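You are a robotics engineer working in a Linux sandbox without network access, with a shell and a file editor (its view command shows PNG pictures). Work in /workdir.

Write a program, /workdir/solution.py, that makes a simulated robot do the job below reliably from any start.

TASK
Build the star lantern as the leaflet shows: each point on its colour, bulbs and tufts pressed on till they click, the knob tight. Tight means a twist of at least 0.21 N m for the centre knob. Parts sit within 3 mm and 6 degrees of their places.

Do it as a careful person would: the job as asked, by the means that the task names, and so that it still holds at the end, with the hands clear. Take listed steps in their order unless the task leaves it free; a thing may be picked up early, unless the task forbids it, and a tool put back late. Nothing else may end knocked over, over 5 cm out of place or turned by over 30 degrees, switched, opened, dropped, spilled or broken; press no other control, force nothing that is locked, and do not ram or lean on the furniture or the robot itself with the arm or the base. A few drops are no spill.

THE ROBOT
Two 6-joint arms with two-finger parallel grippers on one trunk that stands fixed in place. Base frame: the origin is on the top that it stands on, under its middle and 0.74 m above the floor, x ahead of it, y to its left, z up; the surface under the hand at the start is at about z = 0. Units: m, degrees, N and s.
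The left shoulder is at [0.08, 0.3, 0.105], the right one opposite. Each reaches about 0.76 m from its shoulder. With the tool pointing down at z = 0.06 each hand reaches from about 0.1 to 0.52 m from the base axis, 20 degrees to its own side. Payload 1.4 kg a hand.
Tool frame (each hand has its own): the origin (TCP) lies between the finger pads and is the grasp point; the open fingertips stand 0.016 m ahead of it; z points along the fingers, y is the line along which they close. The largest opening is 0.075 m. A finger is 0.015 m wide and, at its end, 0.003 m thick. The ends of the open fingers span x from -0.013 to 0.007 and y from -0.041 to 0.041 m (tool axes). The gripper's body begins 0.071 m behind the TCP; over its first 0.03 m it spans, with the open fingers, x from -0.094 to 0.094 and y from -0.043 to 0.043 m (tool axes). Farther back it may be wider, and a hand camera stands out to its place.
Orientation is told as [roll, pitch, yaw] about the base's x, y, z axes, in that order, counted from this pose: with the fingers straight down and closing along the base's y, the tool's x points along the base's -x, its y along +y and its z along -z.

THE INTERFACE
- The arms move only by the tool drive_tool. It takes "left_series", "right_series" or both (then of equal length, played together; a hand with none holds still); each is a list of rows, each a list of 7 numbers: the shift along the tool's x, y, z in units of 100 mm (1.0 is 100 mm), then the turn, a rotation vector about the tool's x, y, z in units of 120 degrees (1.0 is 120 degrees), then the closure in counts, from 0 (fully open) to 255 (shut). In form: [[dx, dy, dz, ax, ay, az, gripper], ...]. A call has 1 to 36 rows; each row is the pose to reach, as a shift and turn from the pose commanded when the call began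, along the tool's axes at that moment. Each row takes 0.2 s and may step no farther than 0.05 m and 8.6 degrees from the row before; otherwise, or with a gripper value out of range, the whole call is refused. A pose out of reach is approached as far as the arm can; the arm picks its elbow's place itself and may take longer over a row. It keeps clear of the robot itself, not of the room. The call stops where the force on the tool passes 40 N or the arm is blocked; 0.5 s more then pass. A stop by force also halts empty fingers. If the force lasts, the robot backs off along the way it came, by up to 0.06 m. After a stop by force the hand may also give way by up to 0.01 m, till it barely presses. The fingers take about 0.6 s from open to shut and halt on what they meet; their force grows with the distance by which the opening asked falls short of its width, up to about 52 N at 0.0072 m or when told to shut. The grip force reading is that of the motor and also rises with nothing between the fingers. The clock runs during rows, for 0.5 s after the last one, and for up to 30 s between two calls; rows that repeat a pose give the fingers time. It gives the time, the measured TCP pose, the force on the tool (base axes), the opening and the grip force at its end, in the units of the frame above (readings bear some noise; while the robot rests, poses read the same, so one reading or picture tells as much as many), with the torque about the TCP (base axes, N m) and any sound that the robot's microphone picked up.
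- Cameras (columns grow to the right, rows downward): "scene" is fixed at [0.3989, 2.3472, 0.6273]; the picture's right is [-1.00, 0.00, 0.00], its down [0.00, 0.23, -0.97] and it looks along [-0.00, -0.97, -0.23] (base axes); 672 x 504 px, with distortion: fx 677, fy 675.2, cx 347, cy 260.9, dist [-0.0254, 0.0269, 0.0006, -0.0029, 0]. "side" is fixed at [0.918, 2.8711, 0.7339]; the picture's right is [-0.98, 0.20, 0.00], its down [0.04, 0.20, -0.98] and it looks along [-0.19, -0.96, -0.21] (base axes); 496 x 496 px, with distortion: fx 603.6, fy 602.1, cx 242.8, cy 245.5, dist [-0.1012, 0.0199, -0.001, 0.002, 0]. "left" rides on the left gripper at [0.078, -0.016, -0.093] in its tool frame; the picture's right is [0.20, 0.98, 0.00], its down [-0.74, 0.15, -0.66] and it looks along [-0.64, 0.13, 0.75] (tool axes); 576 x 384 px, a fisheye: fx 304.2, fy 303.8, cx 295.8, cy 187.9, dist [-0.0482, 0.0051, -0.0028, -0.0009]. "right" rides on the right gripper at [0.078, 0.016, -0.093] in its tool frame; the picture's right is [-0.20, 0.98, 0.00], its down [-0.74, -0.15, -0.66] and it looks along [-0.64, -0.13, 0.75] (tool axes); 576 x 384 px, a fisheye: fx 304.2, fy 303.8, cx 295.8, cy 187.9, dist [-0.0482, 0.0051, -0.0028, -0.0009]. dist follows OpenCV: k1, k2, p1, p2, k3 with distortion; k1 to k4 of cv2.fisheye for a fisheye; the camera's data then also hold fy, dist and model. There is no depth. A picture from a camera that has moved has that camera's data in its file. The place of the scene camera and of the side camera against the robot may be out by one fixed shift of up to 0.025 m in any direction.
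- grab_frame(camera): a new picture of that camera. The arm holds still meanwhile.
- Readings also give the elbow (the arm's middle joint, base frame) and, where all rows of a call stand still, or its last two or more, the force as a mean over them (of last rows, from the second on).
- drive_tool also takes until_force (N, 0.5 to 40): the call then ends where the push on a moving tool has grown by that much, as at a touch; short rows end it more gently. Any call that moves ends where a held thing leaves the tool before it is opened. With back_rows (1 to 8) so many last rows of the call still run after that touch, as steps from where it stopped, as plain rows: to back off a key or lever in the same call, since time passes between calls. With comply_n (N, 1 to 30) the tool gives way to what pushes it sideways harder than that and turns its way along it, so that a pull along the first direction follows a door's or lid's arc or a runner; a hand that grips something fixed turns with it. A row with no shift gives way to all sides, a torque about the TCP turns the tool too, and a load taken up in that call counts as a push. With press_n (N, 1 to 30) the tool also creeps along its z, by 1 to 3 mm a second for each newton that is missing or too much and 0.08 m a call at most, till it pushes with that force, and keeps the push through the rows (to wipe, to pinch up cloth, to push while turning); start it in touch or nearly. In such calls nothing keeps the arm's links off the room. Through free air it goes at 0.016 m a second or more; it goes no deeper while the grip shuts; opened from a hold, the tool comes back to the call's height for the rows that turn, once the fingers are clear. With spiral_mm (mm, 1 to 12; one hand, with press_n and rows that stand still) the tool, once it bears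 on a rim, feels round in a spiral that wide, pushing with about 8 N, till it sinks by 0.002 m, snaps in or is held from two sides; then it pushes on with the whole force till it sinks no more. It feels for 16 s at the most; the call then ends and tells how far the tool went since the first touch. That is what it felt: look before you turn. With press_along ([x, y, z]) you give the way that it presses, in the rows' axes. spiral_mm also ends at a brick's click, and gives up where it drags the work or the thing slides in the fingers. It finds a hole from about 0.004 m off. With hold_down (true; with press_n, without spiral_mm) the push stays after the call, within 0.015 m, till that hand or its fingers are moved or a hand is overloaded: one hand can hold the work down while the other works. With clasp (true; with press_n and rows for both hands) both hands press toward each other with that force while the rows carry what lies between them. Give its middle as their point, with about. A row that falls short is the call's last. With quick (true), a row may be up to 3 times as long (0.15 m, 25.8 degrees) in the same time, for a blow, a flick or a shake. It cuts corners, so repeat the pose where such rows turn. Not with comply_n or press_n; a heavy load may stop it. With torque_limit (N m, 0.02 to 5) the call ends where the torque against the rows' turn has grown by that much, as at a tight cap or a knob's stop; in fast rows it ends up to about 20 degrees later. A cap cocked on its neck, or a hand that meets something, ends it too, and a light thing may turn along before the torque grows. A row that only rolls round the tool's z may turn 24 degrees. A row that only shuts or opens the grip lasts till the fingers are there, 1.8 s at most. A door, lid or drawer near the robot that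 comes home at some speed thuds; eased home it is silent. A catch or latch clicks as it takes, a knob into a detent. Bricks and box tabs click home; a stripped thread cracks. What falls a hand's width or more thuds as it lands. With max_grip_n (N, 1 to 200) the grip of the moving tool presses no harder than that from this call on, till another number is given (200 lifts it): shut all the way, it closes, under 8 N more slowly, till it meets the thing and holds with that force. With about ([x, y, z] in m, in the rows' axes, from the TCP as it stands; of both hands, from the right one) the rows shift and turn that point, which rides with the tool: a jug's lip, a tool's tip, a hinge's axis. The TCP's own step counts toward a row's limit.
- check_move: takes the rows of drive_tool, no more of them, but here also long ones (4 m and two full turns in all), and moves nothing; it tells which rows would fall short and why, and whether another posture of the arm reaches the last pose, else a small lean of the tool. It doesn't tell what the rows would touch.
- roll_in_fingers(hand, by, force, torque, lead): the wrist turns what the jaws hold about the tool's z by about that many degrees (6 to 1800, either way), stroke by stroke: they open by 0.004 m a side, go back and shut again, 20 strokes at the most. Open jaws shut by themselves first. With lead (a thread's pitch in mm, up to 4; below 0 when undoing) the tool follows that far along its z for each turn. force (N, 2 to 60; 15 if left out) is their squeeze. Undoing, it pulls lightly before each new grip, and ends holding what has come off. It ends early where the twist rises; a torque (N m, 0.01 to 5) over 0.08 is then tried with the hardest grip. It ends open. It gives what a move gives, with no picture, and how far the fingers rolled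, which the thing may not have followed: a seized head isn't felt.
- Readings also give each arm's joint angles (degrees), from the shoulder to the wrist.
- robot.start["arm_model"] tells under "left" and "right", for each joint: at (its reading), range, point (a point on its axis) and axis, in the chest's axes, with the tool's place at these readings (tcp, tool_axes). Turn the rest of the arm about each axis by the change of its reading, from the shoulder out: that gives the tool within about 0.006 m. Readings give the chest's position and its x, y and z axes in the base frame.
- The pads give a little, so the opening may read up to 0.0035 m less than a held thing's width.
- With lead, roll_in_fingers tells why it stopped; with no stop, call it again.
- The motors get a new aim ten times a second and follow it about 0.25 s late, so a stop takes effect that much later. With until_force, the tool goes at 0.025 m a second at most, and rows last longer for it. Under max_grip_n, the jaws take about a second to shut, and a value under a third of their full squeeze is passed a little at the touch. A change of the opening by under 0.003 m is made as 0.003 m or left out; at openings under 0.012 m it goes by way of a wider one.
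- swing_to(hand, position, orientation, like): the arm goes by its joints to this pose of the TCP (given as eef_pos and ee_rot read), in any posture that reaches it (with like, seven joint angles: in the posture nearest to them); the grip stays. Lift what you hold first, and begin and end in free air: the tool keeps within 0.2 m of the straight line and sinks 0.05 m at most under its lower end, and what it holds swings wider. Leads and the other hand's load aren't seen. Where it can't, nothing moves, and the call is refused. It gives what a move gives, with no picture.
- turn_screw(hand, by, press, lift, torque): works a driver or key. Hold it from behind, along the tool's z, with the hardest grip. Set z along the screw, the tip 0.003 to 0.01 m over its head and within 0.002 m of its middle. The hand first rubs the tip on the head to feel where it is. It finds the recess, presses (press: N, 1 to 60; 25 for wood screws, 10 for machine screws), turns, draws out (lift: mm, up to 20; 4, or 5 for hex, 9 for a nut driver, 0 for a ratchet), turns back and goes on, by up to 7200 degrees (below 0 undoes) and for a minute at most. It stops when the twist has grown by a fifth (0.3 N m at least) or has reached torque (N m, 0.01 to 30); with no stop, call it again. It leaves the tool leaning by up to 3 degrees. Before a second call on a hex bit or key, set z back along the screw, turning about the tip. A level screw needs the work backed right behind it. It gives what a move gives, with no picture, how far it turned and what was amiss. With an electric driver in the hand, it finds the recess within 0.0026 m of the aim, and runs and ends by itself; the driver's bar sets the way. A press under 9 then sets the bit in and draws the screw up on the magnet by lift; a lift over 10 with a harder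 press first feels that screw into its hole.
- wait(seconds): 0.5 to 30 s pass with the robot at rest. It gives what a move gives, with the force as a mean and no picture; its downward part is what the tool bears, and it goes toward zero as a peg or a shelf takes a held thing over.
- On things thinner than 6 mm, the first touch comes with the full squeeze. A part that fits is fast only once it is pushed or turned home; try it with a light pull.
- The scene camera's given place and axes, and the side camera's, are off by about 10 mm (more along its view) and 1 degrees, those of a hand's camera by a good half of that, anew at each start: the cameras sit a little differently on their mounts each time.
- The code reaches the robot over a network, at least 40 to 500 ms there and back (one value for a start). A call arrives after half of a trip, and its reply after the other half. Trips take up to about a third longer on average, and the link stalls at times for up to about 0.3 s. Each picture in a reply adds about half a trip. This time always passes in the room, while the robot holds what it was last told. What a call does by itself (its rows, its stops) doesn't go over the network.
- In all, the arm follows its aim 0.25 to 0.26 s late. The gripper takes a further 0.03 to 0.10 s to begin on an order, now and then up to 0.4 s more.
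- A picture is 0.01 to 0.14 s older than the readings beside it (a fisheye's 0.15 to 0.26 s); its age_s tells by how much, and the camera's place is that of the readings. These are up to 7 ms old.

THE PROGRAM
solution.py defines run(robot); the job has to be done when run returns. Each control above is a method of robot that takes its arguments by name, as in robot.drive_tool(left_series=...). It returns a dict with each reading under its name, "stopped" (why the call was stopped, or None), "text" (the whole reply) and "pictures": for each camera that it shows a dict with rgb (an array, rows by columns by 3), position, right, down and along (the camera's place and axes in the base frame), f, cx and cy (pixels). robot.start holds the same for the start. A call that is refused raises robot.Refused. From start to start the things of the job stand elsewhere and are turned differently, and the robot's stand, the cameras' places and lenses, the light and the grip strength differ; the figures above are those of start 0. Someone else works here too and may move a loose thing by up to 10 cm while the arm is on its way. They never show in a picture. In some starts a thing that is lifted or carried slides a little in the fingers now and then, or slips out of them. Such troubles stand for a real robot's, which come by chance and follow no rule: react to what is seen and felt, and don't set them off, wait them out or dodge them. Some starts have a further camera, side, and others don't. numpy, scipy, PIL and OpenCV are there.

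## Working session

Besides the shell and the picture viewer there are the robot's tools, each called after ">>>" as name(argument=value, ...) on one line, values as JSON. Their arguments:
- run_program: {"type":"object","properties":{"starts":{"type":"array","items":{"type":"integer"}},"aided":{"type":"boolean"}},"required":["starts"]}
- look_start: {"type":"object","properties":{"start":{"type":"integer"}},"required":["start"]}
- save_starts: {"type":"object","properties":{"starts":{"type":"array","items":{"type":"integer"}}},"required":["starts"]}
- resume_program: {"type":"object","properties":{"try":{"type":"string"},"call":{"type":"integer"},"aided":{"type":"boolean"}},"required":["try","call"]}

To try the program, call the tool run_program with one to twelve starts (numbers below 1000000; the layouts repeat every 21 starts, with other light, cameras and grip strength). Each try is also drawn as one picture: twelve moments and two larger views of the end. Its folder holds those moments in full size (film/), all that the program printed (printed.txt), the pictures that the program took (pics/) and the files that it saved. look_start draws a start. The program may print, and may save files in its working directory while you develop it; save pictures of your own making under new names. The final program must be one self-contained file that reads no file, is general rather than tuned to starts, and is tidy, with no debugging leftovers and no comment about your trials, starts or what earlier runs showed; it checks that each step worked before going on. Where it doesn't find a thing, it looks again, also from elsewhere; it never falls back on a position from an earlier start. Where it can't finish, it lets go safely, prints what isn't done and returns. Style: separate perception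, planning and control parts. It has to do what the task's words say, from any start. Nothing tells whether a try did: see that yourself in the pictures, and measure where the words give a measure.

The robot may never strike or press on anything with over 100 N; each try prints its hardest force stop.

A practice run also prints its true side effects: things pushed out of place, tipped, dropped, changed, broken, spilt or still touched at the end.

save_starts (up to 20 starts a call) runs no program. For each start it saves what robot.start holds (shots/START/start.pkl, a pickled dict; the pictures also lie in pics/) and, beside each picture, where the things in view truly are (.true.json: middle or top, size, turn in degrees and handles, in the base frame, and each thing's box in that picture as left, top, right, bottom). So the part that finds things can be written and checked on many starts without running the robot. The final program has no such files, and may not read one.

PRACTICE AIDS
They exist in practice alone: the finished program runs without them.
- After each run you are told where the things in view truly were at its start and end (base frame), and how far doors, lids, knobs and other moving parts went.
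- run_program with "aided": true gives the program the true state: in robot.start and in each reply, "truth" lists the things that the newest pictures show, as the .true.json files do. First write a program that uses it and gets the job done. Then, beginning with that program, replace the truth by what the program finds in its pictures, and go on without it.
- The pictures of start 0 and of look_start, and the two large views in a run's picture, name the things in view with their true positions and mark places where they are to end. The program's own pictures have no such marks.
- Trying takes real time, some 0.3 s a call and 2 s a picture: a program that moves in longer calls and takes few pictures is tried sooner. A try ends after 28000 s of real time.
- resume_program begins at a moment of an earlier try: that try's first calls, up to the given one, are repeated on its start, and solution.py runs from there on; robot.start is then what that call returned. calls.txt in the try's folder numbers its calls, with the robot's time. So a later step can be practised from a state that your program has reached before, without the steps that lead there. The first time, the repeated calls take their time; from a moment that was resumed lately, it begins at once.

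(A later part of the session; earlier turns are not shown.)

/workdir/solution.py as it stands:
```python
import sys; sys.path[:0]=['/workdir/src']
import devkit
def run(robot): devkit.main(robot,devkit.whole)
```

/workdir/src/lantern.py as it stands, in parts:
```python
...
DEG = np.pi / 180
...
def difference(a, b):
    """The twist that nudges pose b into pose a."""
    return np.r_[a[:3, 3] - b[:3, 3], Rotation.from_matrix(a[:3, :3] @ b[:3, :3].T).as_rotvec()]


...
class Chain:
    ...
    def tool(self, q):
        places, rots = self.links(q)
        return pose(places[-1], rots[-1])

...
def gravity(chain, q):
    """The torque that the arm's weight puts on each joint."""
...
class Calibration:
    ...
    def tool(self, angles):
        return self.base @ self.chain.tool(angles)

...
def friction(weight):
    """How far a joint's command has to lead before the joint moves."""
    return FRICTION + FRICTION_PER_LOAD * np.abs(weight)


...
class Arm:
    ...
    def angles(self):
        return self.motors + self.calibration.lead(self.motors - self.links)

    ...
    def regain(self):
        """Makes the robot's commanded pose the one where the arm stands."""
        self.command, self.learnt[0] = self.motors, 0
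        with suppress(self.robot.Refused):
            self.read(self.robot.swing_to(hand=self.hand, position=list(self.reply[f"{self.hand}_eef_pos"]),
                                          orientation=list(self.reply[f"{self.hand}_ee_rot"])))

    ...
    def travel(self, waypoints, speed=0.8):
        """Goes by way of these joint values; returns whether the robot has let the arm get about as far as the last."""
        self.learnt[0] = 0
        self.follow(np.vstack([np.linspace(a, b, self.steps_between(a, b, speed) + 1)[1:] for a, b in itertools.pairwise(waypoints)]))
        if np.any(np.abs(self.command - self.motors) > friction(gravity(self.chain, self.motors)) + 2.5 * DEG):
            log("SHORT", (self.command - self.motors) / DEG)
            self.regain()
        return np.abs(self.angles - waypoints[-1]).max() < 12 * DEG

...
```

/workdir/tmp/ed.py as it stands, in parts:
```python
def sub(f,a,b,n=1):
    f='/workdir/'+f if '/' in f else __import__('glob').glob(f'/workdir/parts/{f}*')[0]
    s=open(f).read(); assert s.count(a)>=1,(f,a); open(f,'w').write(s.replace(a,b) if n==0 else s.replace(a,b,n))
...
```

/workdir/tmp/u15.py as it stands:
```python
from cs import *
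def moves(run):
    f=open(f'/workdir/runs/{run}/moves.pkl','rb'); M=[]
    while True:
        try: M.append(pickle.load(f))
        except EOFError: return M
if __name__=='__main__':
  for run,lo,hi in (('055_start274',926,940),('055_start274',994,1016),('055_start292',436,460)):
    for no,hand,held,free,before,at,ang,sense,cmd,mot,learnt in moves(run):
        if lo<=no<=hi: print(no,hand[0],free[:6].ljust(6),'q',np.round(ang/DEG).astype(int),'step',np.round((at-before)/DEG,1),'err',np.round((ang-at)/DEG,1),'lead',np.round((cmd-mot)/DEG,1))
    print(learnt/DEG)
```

```bash
cd /workdir && cat build.py && cat tmp/sum.py && cat tmp/u18.py && cat tmp/ed.py
```

```text
import glob,sys,re
src=''.join(open(f).read() for f in sorted(glob.glob('/workdir/parts/[0-9]*.py')))
open('/workdir/src/lantern.py','w').write(src)
final=''.join(l for l in src.splitlines(True) if not re.match(r'\s*log(_\w+)?\(',l) and not l.rstrip().endswith('# dev'))
compile(final,'final','exec'); open('/workdir/src/final.py','w').write(final)
if 'final' in sys.argv: open('/workdir/solution.py','w').write(final)
if 'dev' in sys.argv: open('/workdir/solution.py','w').write("import sys; sys.path[:0]=['/workdir/src']\nimport devkit\ndef run(robot): devkit.main(robot,devkit.whole)\n")
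import sys,glob,re,os
for pat in sys.argv[1:]:
  for d in sorted(glob.glob(f'/workdir/runs/{pat}*')):
    if not os.path.exists(d+'/log.txt'): continue
    L=open(d+'/log.txt').read().splitlines(); print('#####',os.path.basename(d)); cur=''; out=[]
    bad={}
    for l in L:
        s=l.strip()
        if s.startswith('=='): cur=s
        elif s.startswith('dipped'): bad[cur]=bad.get(cur,0)+1
        if re.match(r'!!|TRUTH|SHORT|GIVE|DONE|SURVEY|Traceback|\w*Error|slide\? True|heard: (?!snap)|risen',s) or (s.startswith('STOP') and 'blocked' not in s): print('  ',s[:210], ('<'+cur[3:16]+'>') if s[:2] in('!!','sl','ST','he') else '')
    print('   retries:',[(k[3:14],k.split('@')[-1],v) for k,v in bad.items() if v>1],'bad fits',sum('good0' in l for l in L),'/',sum('fit #' in l for l in L),'forces',[int(L[i].split()[1]) for i in range(len(L)) if re.match(r'\s*pressed \d+ 1',L[i])],[l for l in L if l.startswith('checkpoint')][-1:])
from u15 import *
import glob
E=[];runs=[]
for f in sorted(glob.glob('/workdir/runs/05[235]_*/moves.pkl')):
    run=f.split('/')[-2]; M=moves(run)
    for h in CHAINS:
        ch=CHAINS[h]; m=[x for x in M if x[1]==h and x[3] in('line','travel')]
        if len(m)<30: continue
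        d=np.array([difference(ch.tool(x[6]),ch.tool(x[5]))[:3]*1000 for x in m]); tr=np.array([x[3]=='travel' for x in m])
        med=np.array([np.linalg.norm(np.median(d[i:i+9],0)) for i in range(len(d))])
        E+=[(np.linalg.norm(a),b,x[6][2]/DEG) for a,b,t,x in zip(d,med,tr,m) if t]
        k=(med[:-8]>6); runs.append((run,h,int(k.sum()),len(k),round(med[:-8].max(),1),m[med[:-8].argmax()][0]))
E=np.array(E); print(len(E))
for name,k in (('synced',E[:,1]<4),('desynced',E[:,1]>6)): print(name,k.sum(),np.percentile(E[k,0],[10,25,50,75,90,95]).round(1),[(t,round((E[k,0]>t).mean(),2)) for t in (5,6,7,8)])
for r in runs:
    if r[2]: print(*r)
def sub(f,a,b,n=1):
    f='/workdir/'+f if '/' in f else __import__('glob').glob(f'/workdir/parts/{f}*')[0]
    s=open(f).read(); assert s.count(a)>=1,(f,a); open(f,'w').write(s.replace(a,b) if n==0 else s.replace(a,b,n))
def between(f,a,b,new):
    f='/workdir/'+f if '/' in f else __import__('glob').glob(f'/workdir/parts/{f}*')[0]
    s=open(f).read(); i=s.index(a); j=s.index(b,i) if b else len(s); open(f,'w').write(s[:i]+new+s[j:])
```

```bash
cd /workdir && cp -r parts tmp/parts_v10 && cd tmp && python - <<'E'
from ed import *
sub('60','''        if np.any(np.abs(self.command - self.motors) > friction(gravity(self.chain, self.motors)) + 2.5 * DEG):
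            log("SHORT", (self.command - self.motors) / DEG)
            self.regain()
''','''        held_back = np.any(np.abs(self.command - self.motors) > friction(gravity(self.chain, self.motors)) + 2.5 * DEG)
        astray = np.linalg.norm(difference(self.calibration.tool(waypoints[-1]), self.tool)[:3])
        if held_back or astray > 0.006:
            log("SHORT", held_back, astray * 1000, self.angles[2] / DEG, (self.command - self.motors) / DEG)
            self.regain()
''')
E
cd /workdir && python build.py dev && cat parts/65_rig.py parts/68_skills.py
```

```text
PARKED = np.array([0, -35, 105, 70, 0, 0]) * DEG
TRAVEL_FLOOR, SEARCH_FLOOR, LANTERN_HEIGHT = 0.02, 0.07, 0.085
NUDGE = np.array([MM, MM, 0, 0, 0, 0.5 * DEG])


def parked(arm):
    return np.abs(arm.angles - PARKED).max() < 12 * DEG


class Rig:
    """Both arms among the things: moves that keep clear, and looks that keep the world up to date."""

    def __init__(self, robot, world):
        self.robot, self.world = robot, world
        self.arms = {hand: Arm(robot, hand, world) for hand in CHAINS}
        self.frame, self.leaflet, self.block = map(world.one, ("frame", "leaflet", "block"))
        self.rng = np.random.default_rng(0)
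        self.samples, self.view = {}, None

    def other(self, arm):
        return next(other for other in self.arms.values() if other is not arm)

    def held(self, arm):
        return next((thing for thing in self.world.things if thing.holder == arm.hand), None)

    def room(self, arm, floor=TRAVEL_FLOOR):
        other, held = self.other(arm), self.held(arm)
        if self.frame.pose is None and self.frame.mounted:
            floor = LANTERN_HEIGHT
        balls = whole_arm(other.chain, other.angles, other.opening)
        return Room(self.world, arm.hand, arm.opening, balls, held and load_balls(held, held.pose), floor=floor)

    def go(self, arm, choices, floor=TRAVEL_FLOOR):
        """Takes the arm to the first of these joint values that it gets to."""
        room = self.room(arm, floor)
        for angles in choices[:4]:
            route = room.route(arm.angles, angles, self.rng)
            if route is not None and arm.travel(route):
                return
        raise Trouble("there is no free way for the arm")

    def hover(self, arm, tool):
        """Takes the hand to a little above a tool pose."""
        angles, margins = arm.calibration.solve(np.array([shifted(tool, UP * h) for h in (0.04, 0.025, 0.012, 0)]))
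        angles = angles[(margins > DEG) & (self.room(arm).body_gap(angles) > 0)]
        self.go(arm, angles[np.argsort(straightness(angles), kind="stable")])

    def face(self, arm, thing, sample):
        """Turns the arm's camera on a thing; sample is a view by it with the hand as it is."""
        self.go(arm, lookouts_on(self.world, self.room(arm, SEARCH_FLOOR), sample, arm.angles, thing, self.rng), SEARCH_FLOOR)

    def look(self, arm, *things):
        """Takes a picture and fits these things and the lantern in it; returns the fits of the first one's landmarks."""
        self.view = arm.view()
        landmarks = [t for t in self.frame.landmarks if t.pose is not None and expected(self.world, self.view, t)]
        fits = {thing: track(self.world, self.view, thing) for thing in dict.fromkeys((*landmarks, *things))}
        return [fits[thing] for thing in things[0].landmarks if thing in fits]

    def sees(self, arm, *things):
        """Whether a new picture bears out the first of these things."""
        return any(fit.good for fit in self.look(arm, *things))

    def watch(self, arm, *things):
        """Looks at the work in hand, and gives it up if two pictures show that the first of these things has gone."""
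        for _ in range(2):
            if max((fit.match for fit in self.look(arm, *things) if fit.count > 20), default=1) > 0.35:
                return
        raise Missing(things[0])

    def verify(self, arm, thing, *others):
        """Makes sure that a thing is where it is thought to be, if need be from elsewhere; returns whether the arm has stayed."""
        for attempt in range(4):
            if attempt > 1:
                self.face(arm, thing, self.view)
            self.world.loosen(thing, NUDGE / 2 if thing is self.frame and not attempt else 4 * NUDGE)
            if self.sees(arm, thing, *others):
                return attempt < 2
        raise Missing(thing)

    def approach(self, arm, tool, thing, *others):
        """Takes the hand over the pose tool() and makes sure of the thing there."""
        self.hover(arm, tool())
        if not self.verify(arm, thing, *others):
            self.hover(arm, tool())

    def park(self, arm, floor=TRAVEL_FLOOR):
        if not parked(arm):
            self.go(arm, [PARKED] * 3, floor)

    def rooms_for(self, thing, opening=None, spare=SPARE, yielding=()):
        """Each arm's room for handling a thing while the other arm is parked; yielding things may be pushed aside."""
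        opening, ignore = opening or approach_opening(thing), (thing, *yielding)
        return {hand: Room(self.world, hand, opening, whole_arm(self.other(arm).chain, PARKED, 0), ignore=ignore, spare=spare)
                for hand, arm in self.arms.items()}


# =============================================================================
# Handling the parts
# =============================================================================

HELD_SPREAD = np.array([1.0 * MM, 0.3 * MM, 0.6 * MM, 0.4 * DEG, 1.0 * DEG, 1.5 * DEG])
SET_SPREAD = np.array([2 * MM, 2 * MM, 0.5 * MM, 0.3 * DEG, 0.3 * DEG, 2 * DEG])
# The rim that each kind has to pass on the way down: its height above the seat, and the aim's tolerance.
RIMS = {kind: np.array(sizes) * MM for kind, sizes in
        {"bulb": (10, 0.6), "tuft": (10.2, 0.6), "point": (7, 1.0), "rosette": (24.2, 0.6), "knob": (7, 0.6)}.items()}
REST_SPREAD = np.array([2.5 * MM, 2.5 * MM, 2 * MM, 1.5 * DEG, 1.5 * DEG, 3 * DEG])
BESIDE, OVER_POINTS = 0.01, 0.056
# Where to try for a hole in turn, ahead of the hand and to its left (mm).
TRIALS = ((0, 0), (0, 0), (-1.6, 0), (1.6, 0), (0, 1.6), (0, -1.6), (-3.2, 0), (3.2, 0))
CLICK_FORCES = (10, 16, 22, 27, 32, 36, 39, 39)
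DRAWING_FORCE = 3
THREAD_PITCH, TIGHT, SNUG = 1.25 * MM, 0.36, 0.08


class Hands:
    """Picks parts up, sets them down and mounts them."""

    def __init__(self, rig):
        self.rig, self.world, self.frame = rig, rig.world, rig.frame

    @staticmethod
    def grips(arm, thing):
        return -0.005 < arm.opening - GRIPS[thing.handle][1] * MM < 0.003

    def close_on(self, arm, thing):
        arm.fingers(0, max_grip_n=GRIPS[thing.handle][2])
        log("opening", arm.opening, arm.reply[arm.hand + "_grip_force"])
        if not self.grips(arm, thing):
            arm.fingers(approach_opening(thing))
            raise Trouble(f"the fingers did not close on the {thing.name}", thing)

    def line_up(self, arm, point, goal, tolerance, things, with_yaw=False):
        """Looks and trims until a picture shows that a point of the tool will come down as in the pose goal()."""
        for slack in (1, 1, 1.5, 2, 3):
            self.rig.watch(arm, *things)
            log("miss", arm.miss(point(), goal(), with_yaw) * 1000)
            if arm.miss(point(), goal(), with_yaw) < slack * tolerance:
                return
            arm.settle(point(), goal(), 0.7 * tolerance, with_yaw)
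        raise Trouble("the hand does not line up")

    def grasp(self, arm, thing, grip):
        """Closes the fingers on a thing; returns its pose in the tool's axes."""
        def over(height):
            return shifted(above_table(thing.pose @ grip), (UP + thing.pose[:3, 2] * [slant, slant, 0]) * height)

        slant = 0 if thing.handle == "wall" else 0.5
        clear = min(apply(thing.pose, thing.shape.corners)[:, 2].max() - apply(over(0), FINGERTIPS)[:, 2].min(), 0.035) + 0.008
        arm.closure = closure_for(approach_opening(thing))
        self.rig.approach(arm, lambda: over(clear), thing)
        arm.line(over(clear))
        self.rig.watch(arm, thing)
        arm.line(over(0.005))
        self.line_up(arm, lambda: PAD, lambda: over(0), 0.0012, [thing])
        arm.lower(PAD, over(0.0005), 0.0025)
        self.rig.watch(arm, thing)
        held = inverse(arm.tool) @ thing.pose
        log("grip off", difference(arm.tool, over(0)) * ([1000] * 3 + [1 / DEG] * 3))
        self.close_on(arm, thing)
        return held if thing.handle == "wall" else squeezed(held)

    def pick(self, arm, thing, grip):
        held = self.grasp(arm, thing, grip)
        self.world.put(thing, held, HELD_SPREAD * [1, 1, 1, 1, 1, 1 + 3 * (thing.kind == "point")], arm.hand)
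        arm.rise(0.06)
        self.rig.look(arm, thing)
        log("held", difference(thing.pose, inverse(grip)) * ([1000] * 3 + [1 / DEG] * 3))
        if not self.grips(arm, thing):
            raise Trouble(f"the {thing.name} has slipped out")

    def release(self, arm, thing):
        """Lets go and lifts the hand; returns whether a picture shows the thing where it was left."""
        arm.fingers((GRIPS[thing.handle][1] + 14) * MM)
        arm.rise(0.045)
        return self.rig.sees(arm, thing)

    def set_down(self, arm, thing, place):
        def over(height):
            return shifted(place @ inverse(thing.pose), UP * height)

        self.rig.hover(arm, over(0.03))
        self.rig.look(arm, thing)
        arm.line(over(0.006))
        arm.dip(arm.aim(thing.pose[:3, 3], over(-0.004))[1])
        arm.push(thing.pose[:3, 3], over(0), 2)
        arm.rest()
        off = difference(arm.tool @ thing.pose, place)
        log("set down", off * ([1000] * 3 + [1 / DEG] * 3))
        if off[2] > 0.007:
            raise Trouble(f"something lies under the {thing.name}")
        self.world.put(thing, nudged(place, off * [1, 1, 0, 0, 0, 1]), SET_SPREAD)
        self.release(arm, thing)

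    def slide_frame(self, arm, handle, grip, shift):
        """Slides the frame over the table by a handle in its middle."""
        centre = self.grasp(arm, handle, grip)[:3, 3]
        arm.line(shifted(arm.tool, shift))
        arm.rest()
        self.world.put(self.frame, flat_pose(*apply(arm.tool, centre[None])[0, :2], yaw_of(self.frame.pose)), 2 * SET_SPREAD)
        arm.fingers(approach_opening(handle))
        arm.rise(0.045)

    def draw(self, arm, point, tip, touch, shift):
        """Draws a point over the table with the shut fingers' tip pressed lightly on its top."""
        def over(height):
            return shifted(point.pose @ touch, UP * height)

        arm.closure = closure_for(0)
        self.rig.approach(arm, lambda: over(0.022), point)
        arm.line(over(0.008))
        self.line_up(arm, lambda: tip, lambda: over(0), 0.002, [point])
        arm.dip(arm.aim(tip, over(0))[1])
        arm.push(tip, over(0), DRAWING_FORCE)
        start = arm.tool
        log("touch", (apply(start, tip[None])[0] - point.pose[:3, 3]) * 1000)
        path = np.array([shifted(start, shift * share) for share in np.linspace(0, 1, 20)[1:]])
        arm.follow(arm.calibration.solve(path)[0], load=arm.pressing(tip, DRAWING_FORCE))
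        moved = np.diff(apply(np.array([start, arm.tool]), tip[None]), axis=0)[0, 0] * [1, 1, 0]
        log("drawn", shift * 1000, moved * 1000, apply(arm.tool, tip[None])[0, 2] * 1000)
        self.world.put(point, shifted(point.pose, moved), NEW_SPREAD)
        arm.rise(0.04)
        self.rig.verify(arm, point)

    def tip_over(self, arm, point, touch, shifts):
        """Tips a point with the shut fingers: they come down on a wall, through its hollow if it is upside down, and take that along."""
        def over(height):
            return shifted(point.pose @ touch, (-point.pose[:3, 2] if upside_down(point) else UP) * height)

        arm.closure = closure_for(0)
        self.rig.approach(arm, lambda: over(0.04), point)
        arm.line(over(0.025))
        self.line_up(arm, lambda: PAD, lambda: over(0.022), 0.002, [point])
        for shift in (0, *shifts):
            arm.line(shifted(over(0), shift))
            log("tip", difference(arm.tool, shifted(over(0), shift))[:3] * 1000, arm.reply[arm.hand + "_wrist_force"])
        arm.rise(0.06)

    def off_seat(self, arm, thing, seat):
        """How far a part lies from a seat on the frame: sideways, upward and in its turn."""
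        off = inverse(self.frame.pose @ seat) @ (arm.tool @ thing.pose if thing.holder else thing.pose)
        log_seat(arm, thing, self.frame.pose @ seat)
        return np.hypot(*off[:2, 3]), off[2, 3], lean_of(off) if thing.shape.round else np.linalg.norm(difference(off, pose())[3:])

    def sink(self, arm, point, seat):
        """Lowers a point between its neighbours, outward of its seat where there is more room."""
        def over(height):
            return self.frame.pose @ seat @ pose([BESIDE, 0, height]) @ inverse(point.pose)

        self.rig.approach(arm, lambda: over(OVER_POINTS), self.frame, point)
        arm.line(over(OVER_POINTS))
        self.line_up(arm, lambda: point.pose[:3, 3], lambda: over(OVER_POINTS - 0.005), 0.003, [self.frame, point], True)
        arm.line(over(0.014))
        self.rig.look(arm, point)
        if self.off_seat(arm, point, seat)[1] > 0.024:
            raise Trouble(f"the {point.name} catches on the way down")

    def enter(self, arm, thing, seat, aside):
        """Lets a held part down on its seat, aiming aside of it; returns whether it goes in."""
        def over(height):
            return shifted(self.frame.pose @ seat @ inverse(thing.pose), aside + UP * height)

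        rim, tolerance = RIMS[thing.kind]
        arm.line(over(rim + 0.005))
        if self.off_seat(arm, thing, seat)[1] > rim + 0.015:
            raise Trouble(f"something is in the way of the {thing.name}")
        self.line_up(arm, lambda: thing.pose[:3, 3], lambda: over(rim - MM), tolerance, [self.frame, thing], not thing.shape.round)
        tip = thing.pose[:3, 3]
        arm.lower(tip, over(rim - 0.003), 0.004)
        log_seat(arm, thing, self.frame.pose @ seat, "dipped")
        arm.follow(np.linspace(arm.angles, arm.aim(tip, over(0)), 4)[1:])
        arm.push(tip, over(0), 4)
        sideways, height, _ = self.off_seat(arm, thing, seat)
        if height < -0.004 or sideways > 0.008:
            raise Trouble(f"the {thing.name} has come down beside its seat")
        if thing.kind == "knob":
            self.twist(arm, (arm.tool @ thing.pose)[:3, 3], 45 * DEG, 6)
            return self.stays_down(arm)
        if abs(height - rim) < 0.0045 and thing.shape.round:
            self.world.touch(arm.state(), thing, self.frame, height - rim)
        return height < max(rim / 2, rim - 0.006)

    @staticmethod
    def stays_down(arm):
        """Whether what the hand grips holds against a light pull."""
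        arm.rest()
        start = arm.tool
        arm.line(shifted(start, UP * 0.008))
        risen = arm.tool[2, 3] - start[2, 3]
        log("risen", risen * 1000)
        arm.line(start)
        return risen < 0.005

    @staticmethod
    def click(arm, thing, goal, clicks):
        """Presses a part ever harder till the microphone has counted more than so many clicks; returns whether it has."""
        tip, slanted = thing.pose[:3, 3], too_slanted(thing.kind, pitch_of(arm.tool))
        for force in CLICK_FORCES[:1 if slanted else None]:
            if arm.clicks > clicks:
                break
            arm.push(tip, goal, force, max_grip_n=max(GRIPS[thing.kind][2], 1.35 * force))
            log("pressed", force, arm.clicks - clicks, arm.reply[arm.hand + "_wrist_force"])
        arm.push(tip, goal, 3)
        if arm.clicks == clicks and not slanted:
            raise Trouble(f"the {thing.name} does not click")
        return arm.clicks > clicks

    def mount(self, arm, thing, seat):
        """Sets a held part on a seat of the frame, makes it fast if its kind needs that and the grip allows, and lets go."""
        if thing.kind == "point":
            self.sink(arm, thing, seat)
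        else:
            above = shifted(seat, UP * (RIMS[thing.kind][0] + 0.005))
            self.rig.approach(arm, lambda: self.frame.pose @ above @ inverse(thing.pose), self.frame, thing)
        axes, clicks = turn(2, bearing(arm.tool[:3, 1]) - np.pi / 2)[:, :2], arm.clicks
        if not any(self.enter(arm, thing, seat, axes @ trial * MM) for trial in TRIALS):
            raise Trouble(f"the {thing.name} does not go on its seat")
        fast = thing.kind == "knob" or thing.kind in PRESSED and self.click(arm, thing, self.frame.pose @ seat @ inverse(thing.pose), clicks)
        arm.rest()
        self.world.loosen(self.frame, NUDGE)
        if fast:
            self.world.attach(thing, self.frame, shifted(seat, UP * 0.006 * (thing.kind == "knob")))
        else:
            self.world.put_on(thing, self.frame, seat, REST_SPREAD)
        if not (self.release(arm, thing) or fast):
            self.rig.verify(arm, thing)

    @staticmethod
    def twist(arm, centre, angle, press):
        """Turns the hand clockwise about the upright axis through centre, pressing down there."""
        start = arm.tool
        turns = -np.linspace(0, angle, int(angle / (5 * DEG)) + 2)[1:]
        path = arm.calibration.solve(pose(centre, turn(2, turns)) @ pose(-centre) @ start)[0]
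        arm.follow(path, 3, arm.pressing(apply(inverse(start), centre[None])[0], press))

    def turn_knob(self, arm, knob, sweep, twists):
        """Turns the gripped knob by sweep or till it is tight, noting its twists; returns the angle and whether it is."""
        turned = 0.0
        while True:
            resistance = twists[-1] - np.median(twists) if len(twists) > 4 else 0.0
            if turned > sweep - 4 * DEG or (turned and resistance > TIGHT):
                return turned, resistance > TIGHT
            step, press = (8 * DEG, 14) if resistance > SNUG else (25 * DEG, 8)
            step = min(step, sweep - turned)
            self.twist(arm, knob.pose[:3, 3], step, press)
            twists.append(arm.twist_about(knob.pose[:3, 3]))
            turned += step

    def tighten(self, arm, knob, stroke, twists):
        """Screws the knob down stroke by stroke; twists holds what the wrist has felt of it so far."""
        def at(angle, height):
            return pose(knob.pose[:3, 3] + UP * height) @ grip_pose("knob", angle, stroke.pitch)

        heading, sweep, turned = stroke.heading, stroke.sweep, stroke.sweep / 2
        arm.closure = closure_for(approach_opening(knob))
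        self.rig.approach(arm, lambda: at(heading - turned, 0.012), self.frame, knob)
        arm.line(at(heading - turned, 0.006))
        for _ in range(int(2700 * DEG / sweep)):
            arm.follow(arm.calibration.solve(np.array([at(angle, 0.006) for angle in heading - np.linspace(turned, 0, 30)[1:]]))[0])
            self.world.loosen(self.frame, NUDGE)
            self.line_up(arm, lambda: PAD, lambda: at(heading, 0), 0.001, [self.frame, knob])
            arm.dip(arm.aim(PAD, at(heading, 0.002))[1])
            self.close_on(arm, knob)
            count = len(twists)  # dev
            turned, tight = self.turn_knob(arm, knob, sweep, twists)
            log("knob", round(turned / DEG), (inverse(self.frame.pose) @ knob.pose)[:3, 3] * 1000, yaw_of(self.frame.pose) / DEG, np.array(twists[count:]))
            lowered = shifted(knob.seat, -UP * THREAD_PITCH * turned / (2 * np.pi))
            self.world.attach(knob, self.frame, max(lowered, SEATS["knob"][0], key=lambda seat: seat[2, 3]))
            arm.rest()
            if tight:
                self.world.loosen(knob, np.r_[0, 0, 2 * MM, 0, 0, 0])
                if self.release(arm, knob) and self.off_seat(arm, knob, SEATS["knob"][0])[1] > 0.003:
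                    raise Trouble("the knob binds before it is down")
                return
            arm.fingers(approach_opening(knob))
        raise Trouble("the knob does not get tight")

    def back_off(self, arm):
        """Lifts the hand clear after a trouble; returns the part that has slipped out of it, if any."""
        thing = self.rig.held(arm)
        with suppress(Trouble):
            arm.rest()
            if thing is None and arm.closure == CLOSURES[0]:
                arm.fingers(arm.opening + 0.016)
            arm.rise(np.clip(0.13 - arm.tool[2, 3], 0.005, 0.07))
        return thing if thing and not self.grips(arm, thing) else None
```

```bash
cd /workdir && cat parts/70_task.py parts/67_survey.py; cat tmp/resume.txt 2>/dev/null
```

```text
# =============================================================================
# The job
# =============================================================================

STEPS = (["bulb"] * 5 + [f"{colour} point" for colour in ("yellow", "red", "white", "blue", "green")]
         + ["rosette", "knob", "tightening"] + ["tuft"] * 5)
TRIES, SLIDES, AWKWARD_SEAT, AWKWARD_CARRY = 24, 12, 2.5, 10.5


def kit():
    things = [Thing("frame", frame_shape()), Thing("leaflet", leaflet_shape()), Thing("block", block_shape())]
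    things += [Thing("point", point_shape(colour), colour) for colour in ARM_COLOURS]
    things += [Thing("rosette", rosette_shape()), Thing("knob", knob_shape())]
    return things + [Thing(kind, shape) for kind, shape in (("tuft", tuft_shape()), ("bulb", bulb_shape())) for _ in range(5)]


class Builder:
    """Takes the leaflet's steps in their order, and each again after a trouble."""

    def __init__(self, rig):
        self.rig, self.world, self.frame, self.hands = rig, rig.world, rig.frame, Hands(rig)
        self.steps, self.twists = list(STEPS), []
        self.part = self.seat = self.plan = None
        self.failed, self.last_seen, self.slides_left = [], {}, SLIDES

    @property
    def spare(self):
        """The gap that the fingers leave round a loose part; it shrinks each time that no way to the part is found."""
        return SPARE * (1 - min(self.failed.count(None), 3))

    def loose(self, name):
        return [thing for thing in self.world.things if thing.name == name and thing not in self.frame.mounted]

    def free_seats(self, name):
        used = [part.seat[:2, 3] for part in self.frame.mounted if part.name == name]
        return [seat for seat in SEATS[name] if all(np.linalg.norm(seat[:2, 3] - other) > 0.01 for other in used)]

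    def choose(self, name):
        """The loose part of this name that lies on a seat, else the one that is the easiest to mount; and its seat."""
        parts, seats = [thing for thing in self.loose(name) if thing.pose is not None], self.free_seats(name)
        for part, seat in itertools.product(parts, seats):
            if np.linalg.norm((self.frame.pose @ seat - part.pose)[:2, 3]) < 0.02:
                return part, seat

        def costs(thing, place):
            return np.array([grip_costs(room, thing.kind, place).min(1) for room in self.rig.rooms_for(thing).values()])

        sources = np.array([costs(part, part.pose) for part in parts])
        targets = np.array([costs(parts[0], self.frame.pose @ seat) for seat in seats])
        table = (sources[:, None] + targets).min((2, 3)).clip(None, 50)
        order = min(itertools.permutations(range(len(seats)), len(parts)), key=lambda o: (table[range(len(o)), o] ** 2).sum())
        first = table[range(len(order)), order].argmin()
        return parts[first], seats[order[first]]

    def locate(self, name):
        """Looks for the frame and for the loose parts of a name, if they are not known."""
        for kind in dict.fromkeys(("frame", name)):
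            things = self.loose(kind)
            unknown = [thing for thing in things if thing.pose is None]
            if unknown and (kind in self.last_seen or unknown == things):
                look_for(self.rig, unknown, self.last_seen.pop(kind, None))

    def take_arm(self, hand):
        """The arm that is to work, once the other one is out of its way."""
        self.rig.park(self.rig.other(self.rig.arms[hand]))
        return self.rig.arms[hand]

    def lose(self, thing):
        """Gives up the place of a thing, to look for it round there."""
        self.last_seen[thing.name] = (self.rig.arms[thing.holder].tool if thing.holder else thing.pose)[:3, 3]
        for other in list(filter(in_block, self.world.standing())) if in_block(thing) else [thing]:
            self.world.forget(other)

    def shift_frame(self, band):
        """Slides the frame toward a band of distances from an arm, if there is room; returns whether it did."""
        shift = plan_frame_shift(self.world, self.frame, band, 1 + len(self.failed)) if self.slides_left else None
        handle = [self.frame, *(part for part in self.frame.mounted if part.kind in ("rosette", "knob"))][-1]
        plan = None if shift is None else plan_slide(self.rig.rooms_for(handle), handle.kind, handle.pose, shift)
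        if plan:
            log("== slide", plan[0], self.frame.pose[:2, 3], shift * 1000)
            self.slides_left -= 1
            self.hands.slide_frame(self.take_arm(plan[0]), handle, plan[1], shift)
            self.lose(self.frame)
        return plan is not None

    def bring_point_nearer(self, point):
        """Draws a far point toward an arm if there is room; returns whether it did."""
        places = nearer_places(self.world, self.rig.rooms_for(point), point)
        plan = plan_draw(places, self.rig.rooms_for(point, opening=2 * MM), point)
        if plan:
            log("== draw", plan[0], point.pose[:2, 3], plan[3] * 1000)
            self.hands.draw(self.take_arm(plan[0]), point, *plan[1:])
        return plan is not None

    def tip_over(self, point):
        """Tips a fallen point toward its foot; returns whether it did. If there is no other way, small loose parts have to yield."""
        small = [thing for thing in self.world.standing() if thing.shape.radius < SMALL and thing.seat is None and not in_block(thing)]
        plan = plan_tipping(self.rig.rooms_for(point, 2 * MM, self.spare, small * (None in self.failed)), point)
        if plan:
            log("== tip over", plan[0], point.pose[:2, 3], plan[2][1] * 1000, pitch_of(point.pose @ plan[1]) / DEG)
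            self.hands.tip_over(self.take_arm(plan[0]), point, *plan[1:])
            self.lose(point)
        return plan is not None

    def rests_on_seat(self, part, seat):
        """Whether a part that needs no fastening has been seen at its place."""
        sideways, height, turned = self.hands.off_seat(None, part, seat)
        return part.kind in RESTING and sideways < 0.003 and abs(height) < 0.0035 and turned < 5 * DEG

    def fetch(self, name):
        """Picks up the next part of a name, unless it is at its place or something has first to be brought nearer."""
        (self.part, self.seat), self.plan = self.choose(name), None
        if self.rests_on_seat(self.part, self.seat):
            self.world.attach(self.part, self.frame, self.seat)
            return
        if upside_down(self.part) and self.tip_over(self.part):
            return
        goal, self.part.handle = self.frame.pose @ self.seat, self.part.kind
        awkward = min(grip_costs(room, self.part.kind, goal).min() for room in self.rig.rooms_for(self.part).values()) > AWKWARD_SEAT
        if self.shift_frame(BEST_REACH if awkward or len(self.failed) > 2 else FAIR_REACH):
            return
        self.plan = plan_transfer(self.world, self.rig.rooms_for, self.part, goal, self.spare, self.failed)
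        far = self.plan is None or self.plan.cost > AWKWARD_CARRY + 2 * len(self.failed)
        if far and self.part.kind == "point" and not tipped(self.part) and self.bring_point_nearer(self.part):
            return
        if self.plan is None and self.part.kind == "point" and tipped(self.part) and None in self.failed and self.tip_over(self.part):
            return
        if self.plan is None:
            raise Trouble(f"the {name} is out of reach")
        arm, self.part.handle = self.take_arm(self.plan.hand), self.plan.handle
        log("==", name, arm.hand, "cost", round(self.plan.cost, 1), "pitch", round(self.plan.pitch / DEG), self.part.pose[:2, 3], "" if self.plan.staging is None else self.plan.staging[:2, 3], "wall" * (self.plan.handle == "wall"))
        self.hands.pick(arm, self.part, self.plan.grip)

    def deliver(self):
        """Takes the held part to its seat; to the table instead if it is to be gripped anew."""
        part, staging = self.part, self.plan.staging
        arm = self.take_arm(part.holder)
        target = self.frame.pose @ self.seat if staging is None else staging
        place = easiest_turn(self.rig.rooms_for(part, spare=SPARE / 3)[arm.hand], part, target, staging is None)
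        if place is None or self.failed.count(self.plan) > 1 + (part.kind == "bulb"):
            self.put_away(arm, part)
            self.lose(part)
            self.failed.append(self.plan)
        elif staging is None:
            self.hands.mount(arm, part, inverse(self.frame.pose) @ place)
        else:
            self.hands.set_down(arm, part, place)

    def put_away(self, arm, part):
        place = easiest_spot(self.world, self.rig.rooms_for(part)[arm.hand], part)
        if place is None:
            raise Trouble(f"there is no place to put the {part.name} down")
        self.hands.set_down(arm, part, place)

    def tighten(self):
        knob = self.world.one("knob")
        self.plan = plan_stroke(self.rig.rooms_for(knob), knob, self.failed)
        if self.plan is None:
            raise Trouble("no hand can turn the knob")
        log("== tighten", self.plan.hand, np.array([self.plan.pitch, self.plan.heading, self.plan.sweep]) / DEG)
        self.hands.tighten(self.take_arm(self.plan.hand), knob, self.plan, self.twists)

    def recover(self, trouble):
        """Gets the hands clear and gives up the places of things that have gone."""
        log("!! TROUBLE", trouble)
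        gone = [trouble.doubted] if trouble.doubted else []
        if not isinstance(trouble, Missing):
            self.failed.append(self.plan)
        for arm in self.rig.arms.values():
            if not parked(arm):
                gone += filter(None, [self.hands.back_off(arm)])
        for thing in dict.fromkeys(gone):
            self.lose(self.frame if thing in self.frame.mounted else thing)

    def take_step(self, name):
        left = len(self.loose(name))
        self.failed, self.plan = [], None
        for _ in range(TRIES):
            try:
                self.locate(name)
                if name == "tightening":
                    return self.tighten()
                if self.part and self.part.holder:
                    self.deliver()
                else:
                    self.fetch(name)
            except Trouble as trouble:
                self.recover(trouble)
            if len(self.loose(name)) < left:
                return None
        raise Trouble(f"the {name} fails again and again")

    def build(self):
        while self.steps:
            self.take_step(self.steps[0])
            self.steps.pop(0)
            log_step(self)

    def let_go(self):
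        """Puts down what a hand still holds and takes both hands away from the work."""
        for arm in self.rig.arms.values():
            with suppress(Trouble, self.rig.robot.Refused):
                if self.rig.held(arm):
                    self.put_away(arm, self.rig.held(arm))
            with suppress(Trouble, self.rig.robot.Refused):
                self.rig.park(arm)


def run(robot):
    builder = Builder(Rig(robot, World(kit())))
    try:
        look_round(builder.rig)
        builder.build()
    except (Trouble, robot.Refused) as trouble:
        print(f"Giving up: {trouble}. Not done: {', '.join(builder.steps)}.")
    else:
        print("The lantern is built.")
    finally:
        builder.let_go()


# =============================================================================
# Looking round
# =============================================================================

class Survey:
    """Finds things by looking where the table has not been seen well yet."""

    def __init__(self, rig, area=AREA, fallen=False):
        self.rig, self.world, self.area, self.fallen = rig, rig.world, area, fallen
        self.cells = table_grid((area[0][1] - area[0][0]) / 28, area) + UP * 0.02
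        self.seen = np.zeros(len(self.cells))
        self.views, self.doubts = [], 0

    def take(self, arm):
        """Takes a picture; it also has to show the frame at its place, once that is known."""
        view, frame = arm.view(), self.rig.frame
        self.views = self.views[-23:] + [view]
        self.seen = np.maximum(self.seen, sight(self.world, view, self.world.camera(view), self.cells))
        if frame.pose is not None:
            fits = confirm(self.world, [view], frame)
            self.doubts = 0 if any(fit.good for fit in fits) else self.doubts + bool(fits)
            if self.doubts > 1:
                raise Missing(frame)
        return view

    def interest(self):
        """How much each cell is worth a look: nothing behind the wall, under the frame or out of reach."""
        worth = ~taken([t for t in self.world.standing() if t.kind == "leaflet" or t.kind == "frame" and not self.fallen], self.cells)
        worth &= np.hypot(self.cells[:, 0] - 0.06, np.abs(self.cells[:, 1]) - 0.3) < 0.85
        if self.rig.leaflet.pose is not None:
            worth &= apply(inverse(self.rig.leaflet.pose), self.cells)[:, 0] < 0.2
        centre = (0.4, 0.1) if self.rig.frame.pose is None else self.rig.frame.pose[:2, 3]
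        return worth * np.clip((0.7 - np.linalg.norm(self.cells[:, :2] - centre, axis=1)) / 0.2, 0.05, 1)

    def explore(self, arms):
        """Takes the one picture that shows the most that is new."""
        offers, interest = [], self.interest()
        for arm in arms:
            angles, cameras = lookouts(self.rig.room(arm, SEARCH_FLOOR), self.rig.rng)
            gains = (sight(self.world, self.rig.samples[arm.hand], cameras[:250], self.cells) - self.seen).clip(0) @ interest
            gains /= effort(arm.angles, angles[:250])
            offers.append((gains.max(initial=0), arm, angles[np.argsort(-gains)]))
        _, arm, choices = max(offers, key=lambda offer: offer[0])
        with suppress(Trouble):
            self.rig.go(arm, choices, SEARCH_FLOOR)
        return self.take(arm)

    def find_frame(self, arms, tries):
        """Looks for the frame in one picture after another."""
        for view in self.views[::-1] + [None] * tries:
            if find(self.world, [view or self.explore(arms)], [self.rig.frame], self.area):
                return True
            if view is None and (self.interest() @ (self.seen > 0.2)) > 0.9 * self.interest().sum():
                self.seen *= 0.3
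        return False

    def find_again(self, thing):
        """Finds a thing anew in all the pictures together; it keeps its place if they do not bear out another."""
        before = self.world.snapshot()
        self.world.forget(thing)
        if not find(self.world, self.views, [thing], self.area):
            self.world.restore(before)

    def knocked_away(self):
        """Gives up the places of loose parts that several pictures do not show there; returns those parts."""
        gone, before = [], self.world.snapshot()
        for thing in self.world.standing():
            if thing.name in SEATS and thing.seat is None:
                self.world.loosen(thing, 2 * NUDGE)
                fits = confirm(self.world, self.views[-8:], thing)
                gone += [thing] * (len(fits) > 1 and not any(fit.good for fit in fits))
        self.world.restore(before)
        for thing in gone:
            self.world.forget(thing)
        log("!! knocked away", [thing.name for thing in gone])
        return gone

    def find_things(self, things, arms, batches):
        """Looks for things, with more pictures for as long as one is missing; also for others that a fall has hit."""
        sought = list(things)
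        for count in batches:
            for _ in range(count):
                self.explore(arms)
            sought += [thing for thing in self.knocked_away() if thing not in sought] if self.fallen else []
            for name in dict.fromkeys(thing.name for thing in sought):
                missing = [thing for thing in sought if thing.name == name and thing.pose is None]
                find(self.world, self.views, missing, self.area, self.fallen)
                for thing in missing:
                    if self.fallen and thing.pose is not None:
                        self.inspect(thing, arms)
            if all(thing.pose is not None for thing in things):
                return True
            self.seen *= 0.5
        return False

    def inspect(self, thing, arms):
        """Looks at a thing from close by and from several sides, and finds it anew in those pictures alone."""
        rig, views = self.rig, []
        for _ in range(4):
            eyes = [self.world.camera(view)[:3, 3] for view in views]
            offers = [(*close_ups(self.world, rig.room(arm), rig.samples[arm.hand], thing, eyes, rig.rng), arm) for arm in arms]
            choices, _, arm = max(offers, key=lambda offer: offer[1].max(initial=0))
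            with suppress(Trouble):
                rig.go(arm, choices)
            views.append(self.take(arm))
        area = apply(thing.pose, thing.shape.corners).mean(0)[:2, None] + np.array([-1, 1]) * (0.025 + thing.shape.radius / 2)
        self.world.forget(thing)
        log_views(self.world, views, thing, area)
        find(self.world, views, [thing], area, fallen=True)

    def calibrate(self, arm, count):
        """Learns an arm's errors from pictures of the frame taken in different postures."""
        for _ in range(count):
            with suppress(Trouble):
                self.rig.face(arm, self.rig.frame, self.rig.samples[arm.hand])
            self.take(arm)
        with suppress(Trouble):
            self.rig.park(arm, SEARCH_FLOOR)


def place_block(rig):
    """The block lies under the row of bulbs that stand in it."""
    row = np.array([thing.pose[:3, 3] for thing in rig.world.standing() if in_block(thing)])
    if len(row) > 1 and (rig.block.pose is None or not taken([rig.block], row).all()):
        direction = np.linalg.svd(row - row.mean(0))[2][0]
        rig.world.put(rig.block, flat_pose(*row.mean(0)[:2], bearing(direction)), np.zeros(6))


def find_all(rig, survey):
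    world, arms = rig.world, list(rig.arms.values())
    if not survey.find_frame(arms, 24):
        raise Trouble("the frame is not to be seen")
    if not survey.find_things([rig.leaflet], arms, (0, 1, 2, 3, 6, 12)):
        raise Trouble("the leaflet is not to be seen")
    for arm in arms:
        survey.calibrate(arm, 5)
        survey.find_again(rig.leaflet)
    survey.find_things([thing for thing in world.things if thing.name in SEATS], arms, (9, 5, 5, 5, 5))
    place_block(rig)
    for thing in world.things:
        thing.home = None if thing.pose is None else thing.pose[:3, 3]


def look_round(rig):
    """Calibrates both arms and finds all things; begins anew if the frame is moved meanwhile."""
    survey = Survey(rig)
    for arm in rig.arms.values():
        rig.samples[arm.hand] = survey.take(arm)
        rig.world.fit_mount(rig.samples[arm.hand])
    for arm in rig.arms.values():
        arm.travel([arm.angles, PARKED])
    for _ in range(3):
        with suppress(Missing):
            return find_all(rig, survey)
        log("!! frame moved in survey")
        survey = Survey(rig)
        for thing in rig.world.things:
            if thing is not rig.leaflet:
                rig.world.forget(thing)
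    return find_all(rig, survey)


def look_for(rig, things, near=None):
    """Finds things of one kind anew: first round a place, then on the whole table."""
    arms = list(rig.arms.values())
    for area in ([near[:2, None] + [-0.17, 0.17]] if near is not None else []) + [AREA]:
        survey = Survey(rig, area, fallen=True)
        if things[0] is rig.frame:
            found = survey.find_frame(arms, 10)
            if found:
                survey.calibrate(rig.arms[survey.views[-1].hand], 2)
        else:
            found = survey.find_things(things, arms, (12, 8, 8) if area is AREA else (4, 4))
        if found:
            break
    if things[0].kind == "bulb":
        place_block(rig)
    if all(thing.pose is None for thing in things):
        raise Trouble(f"the {things[0].name} is not to be seen")
/workdir/runs/042_start78/ck258.pkl
```

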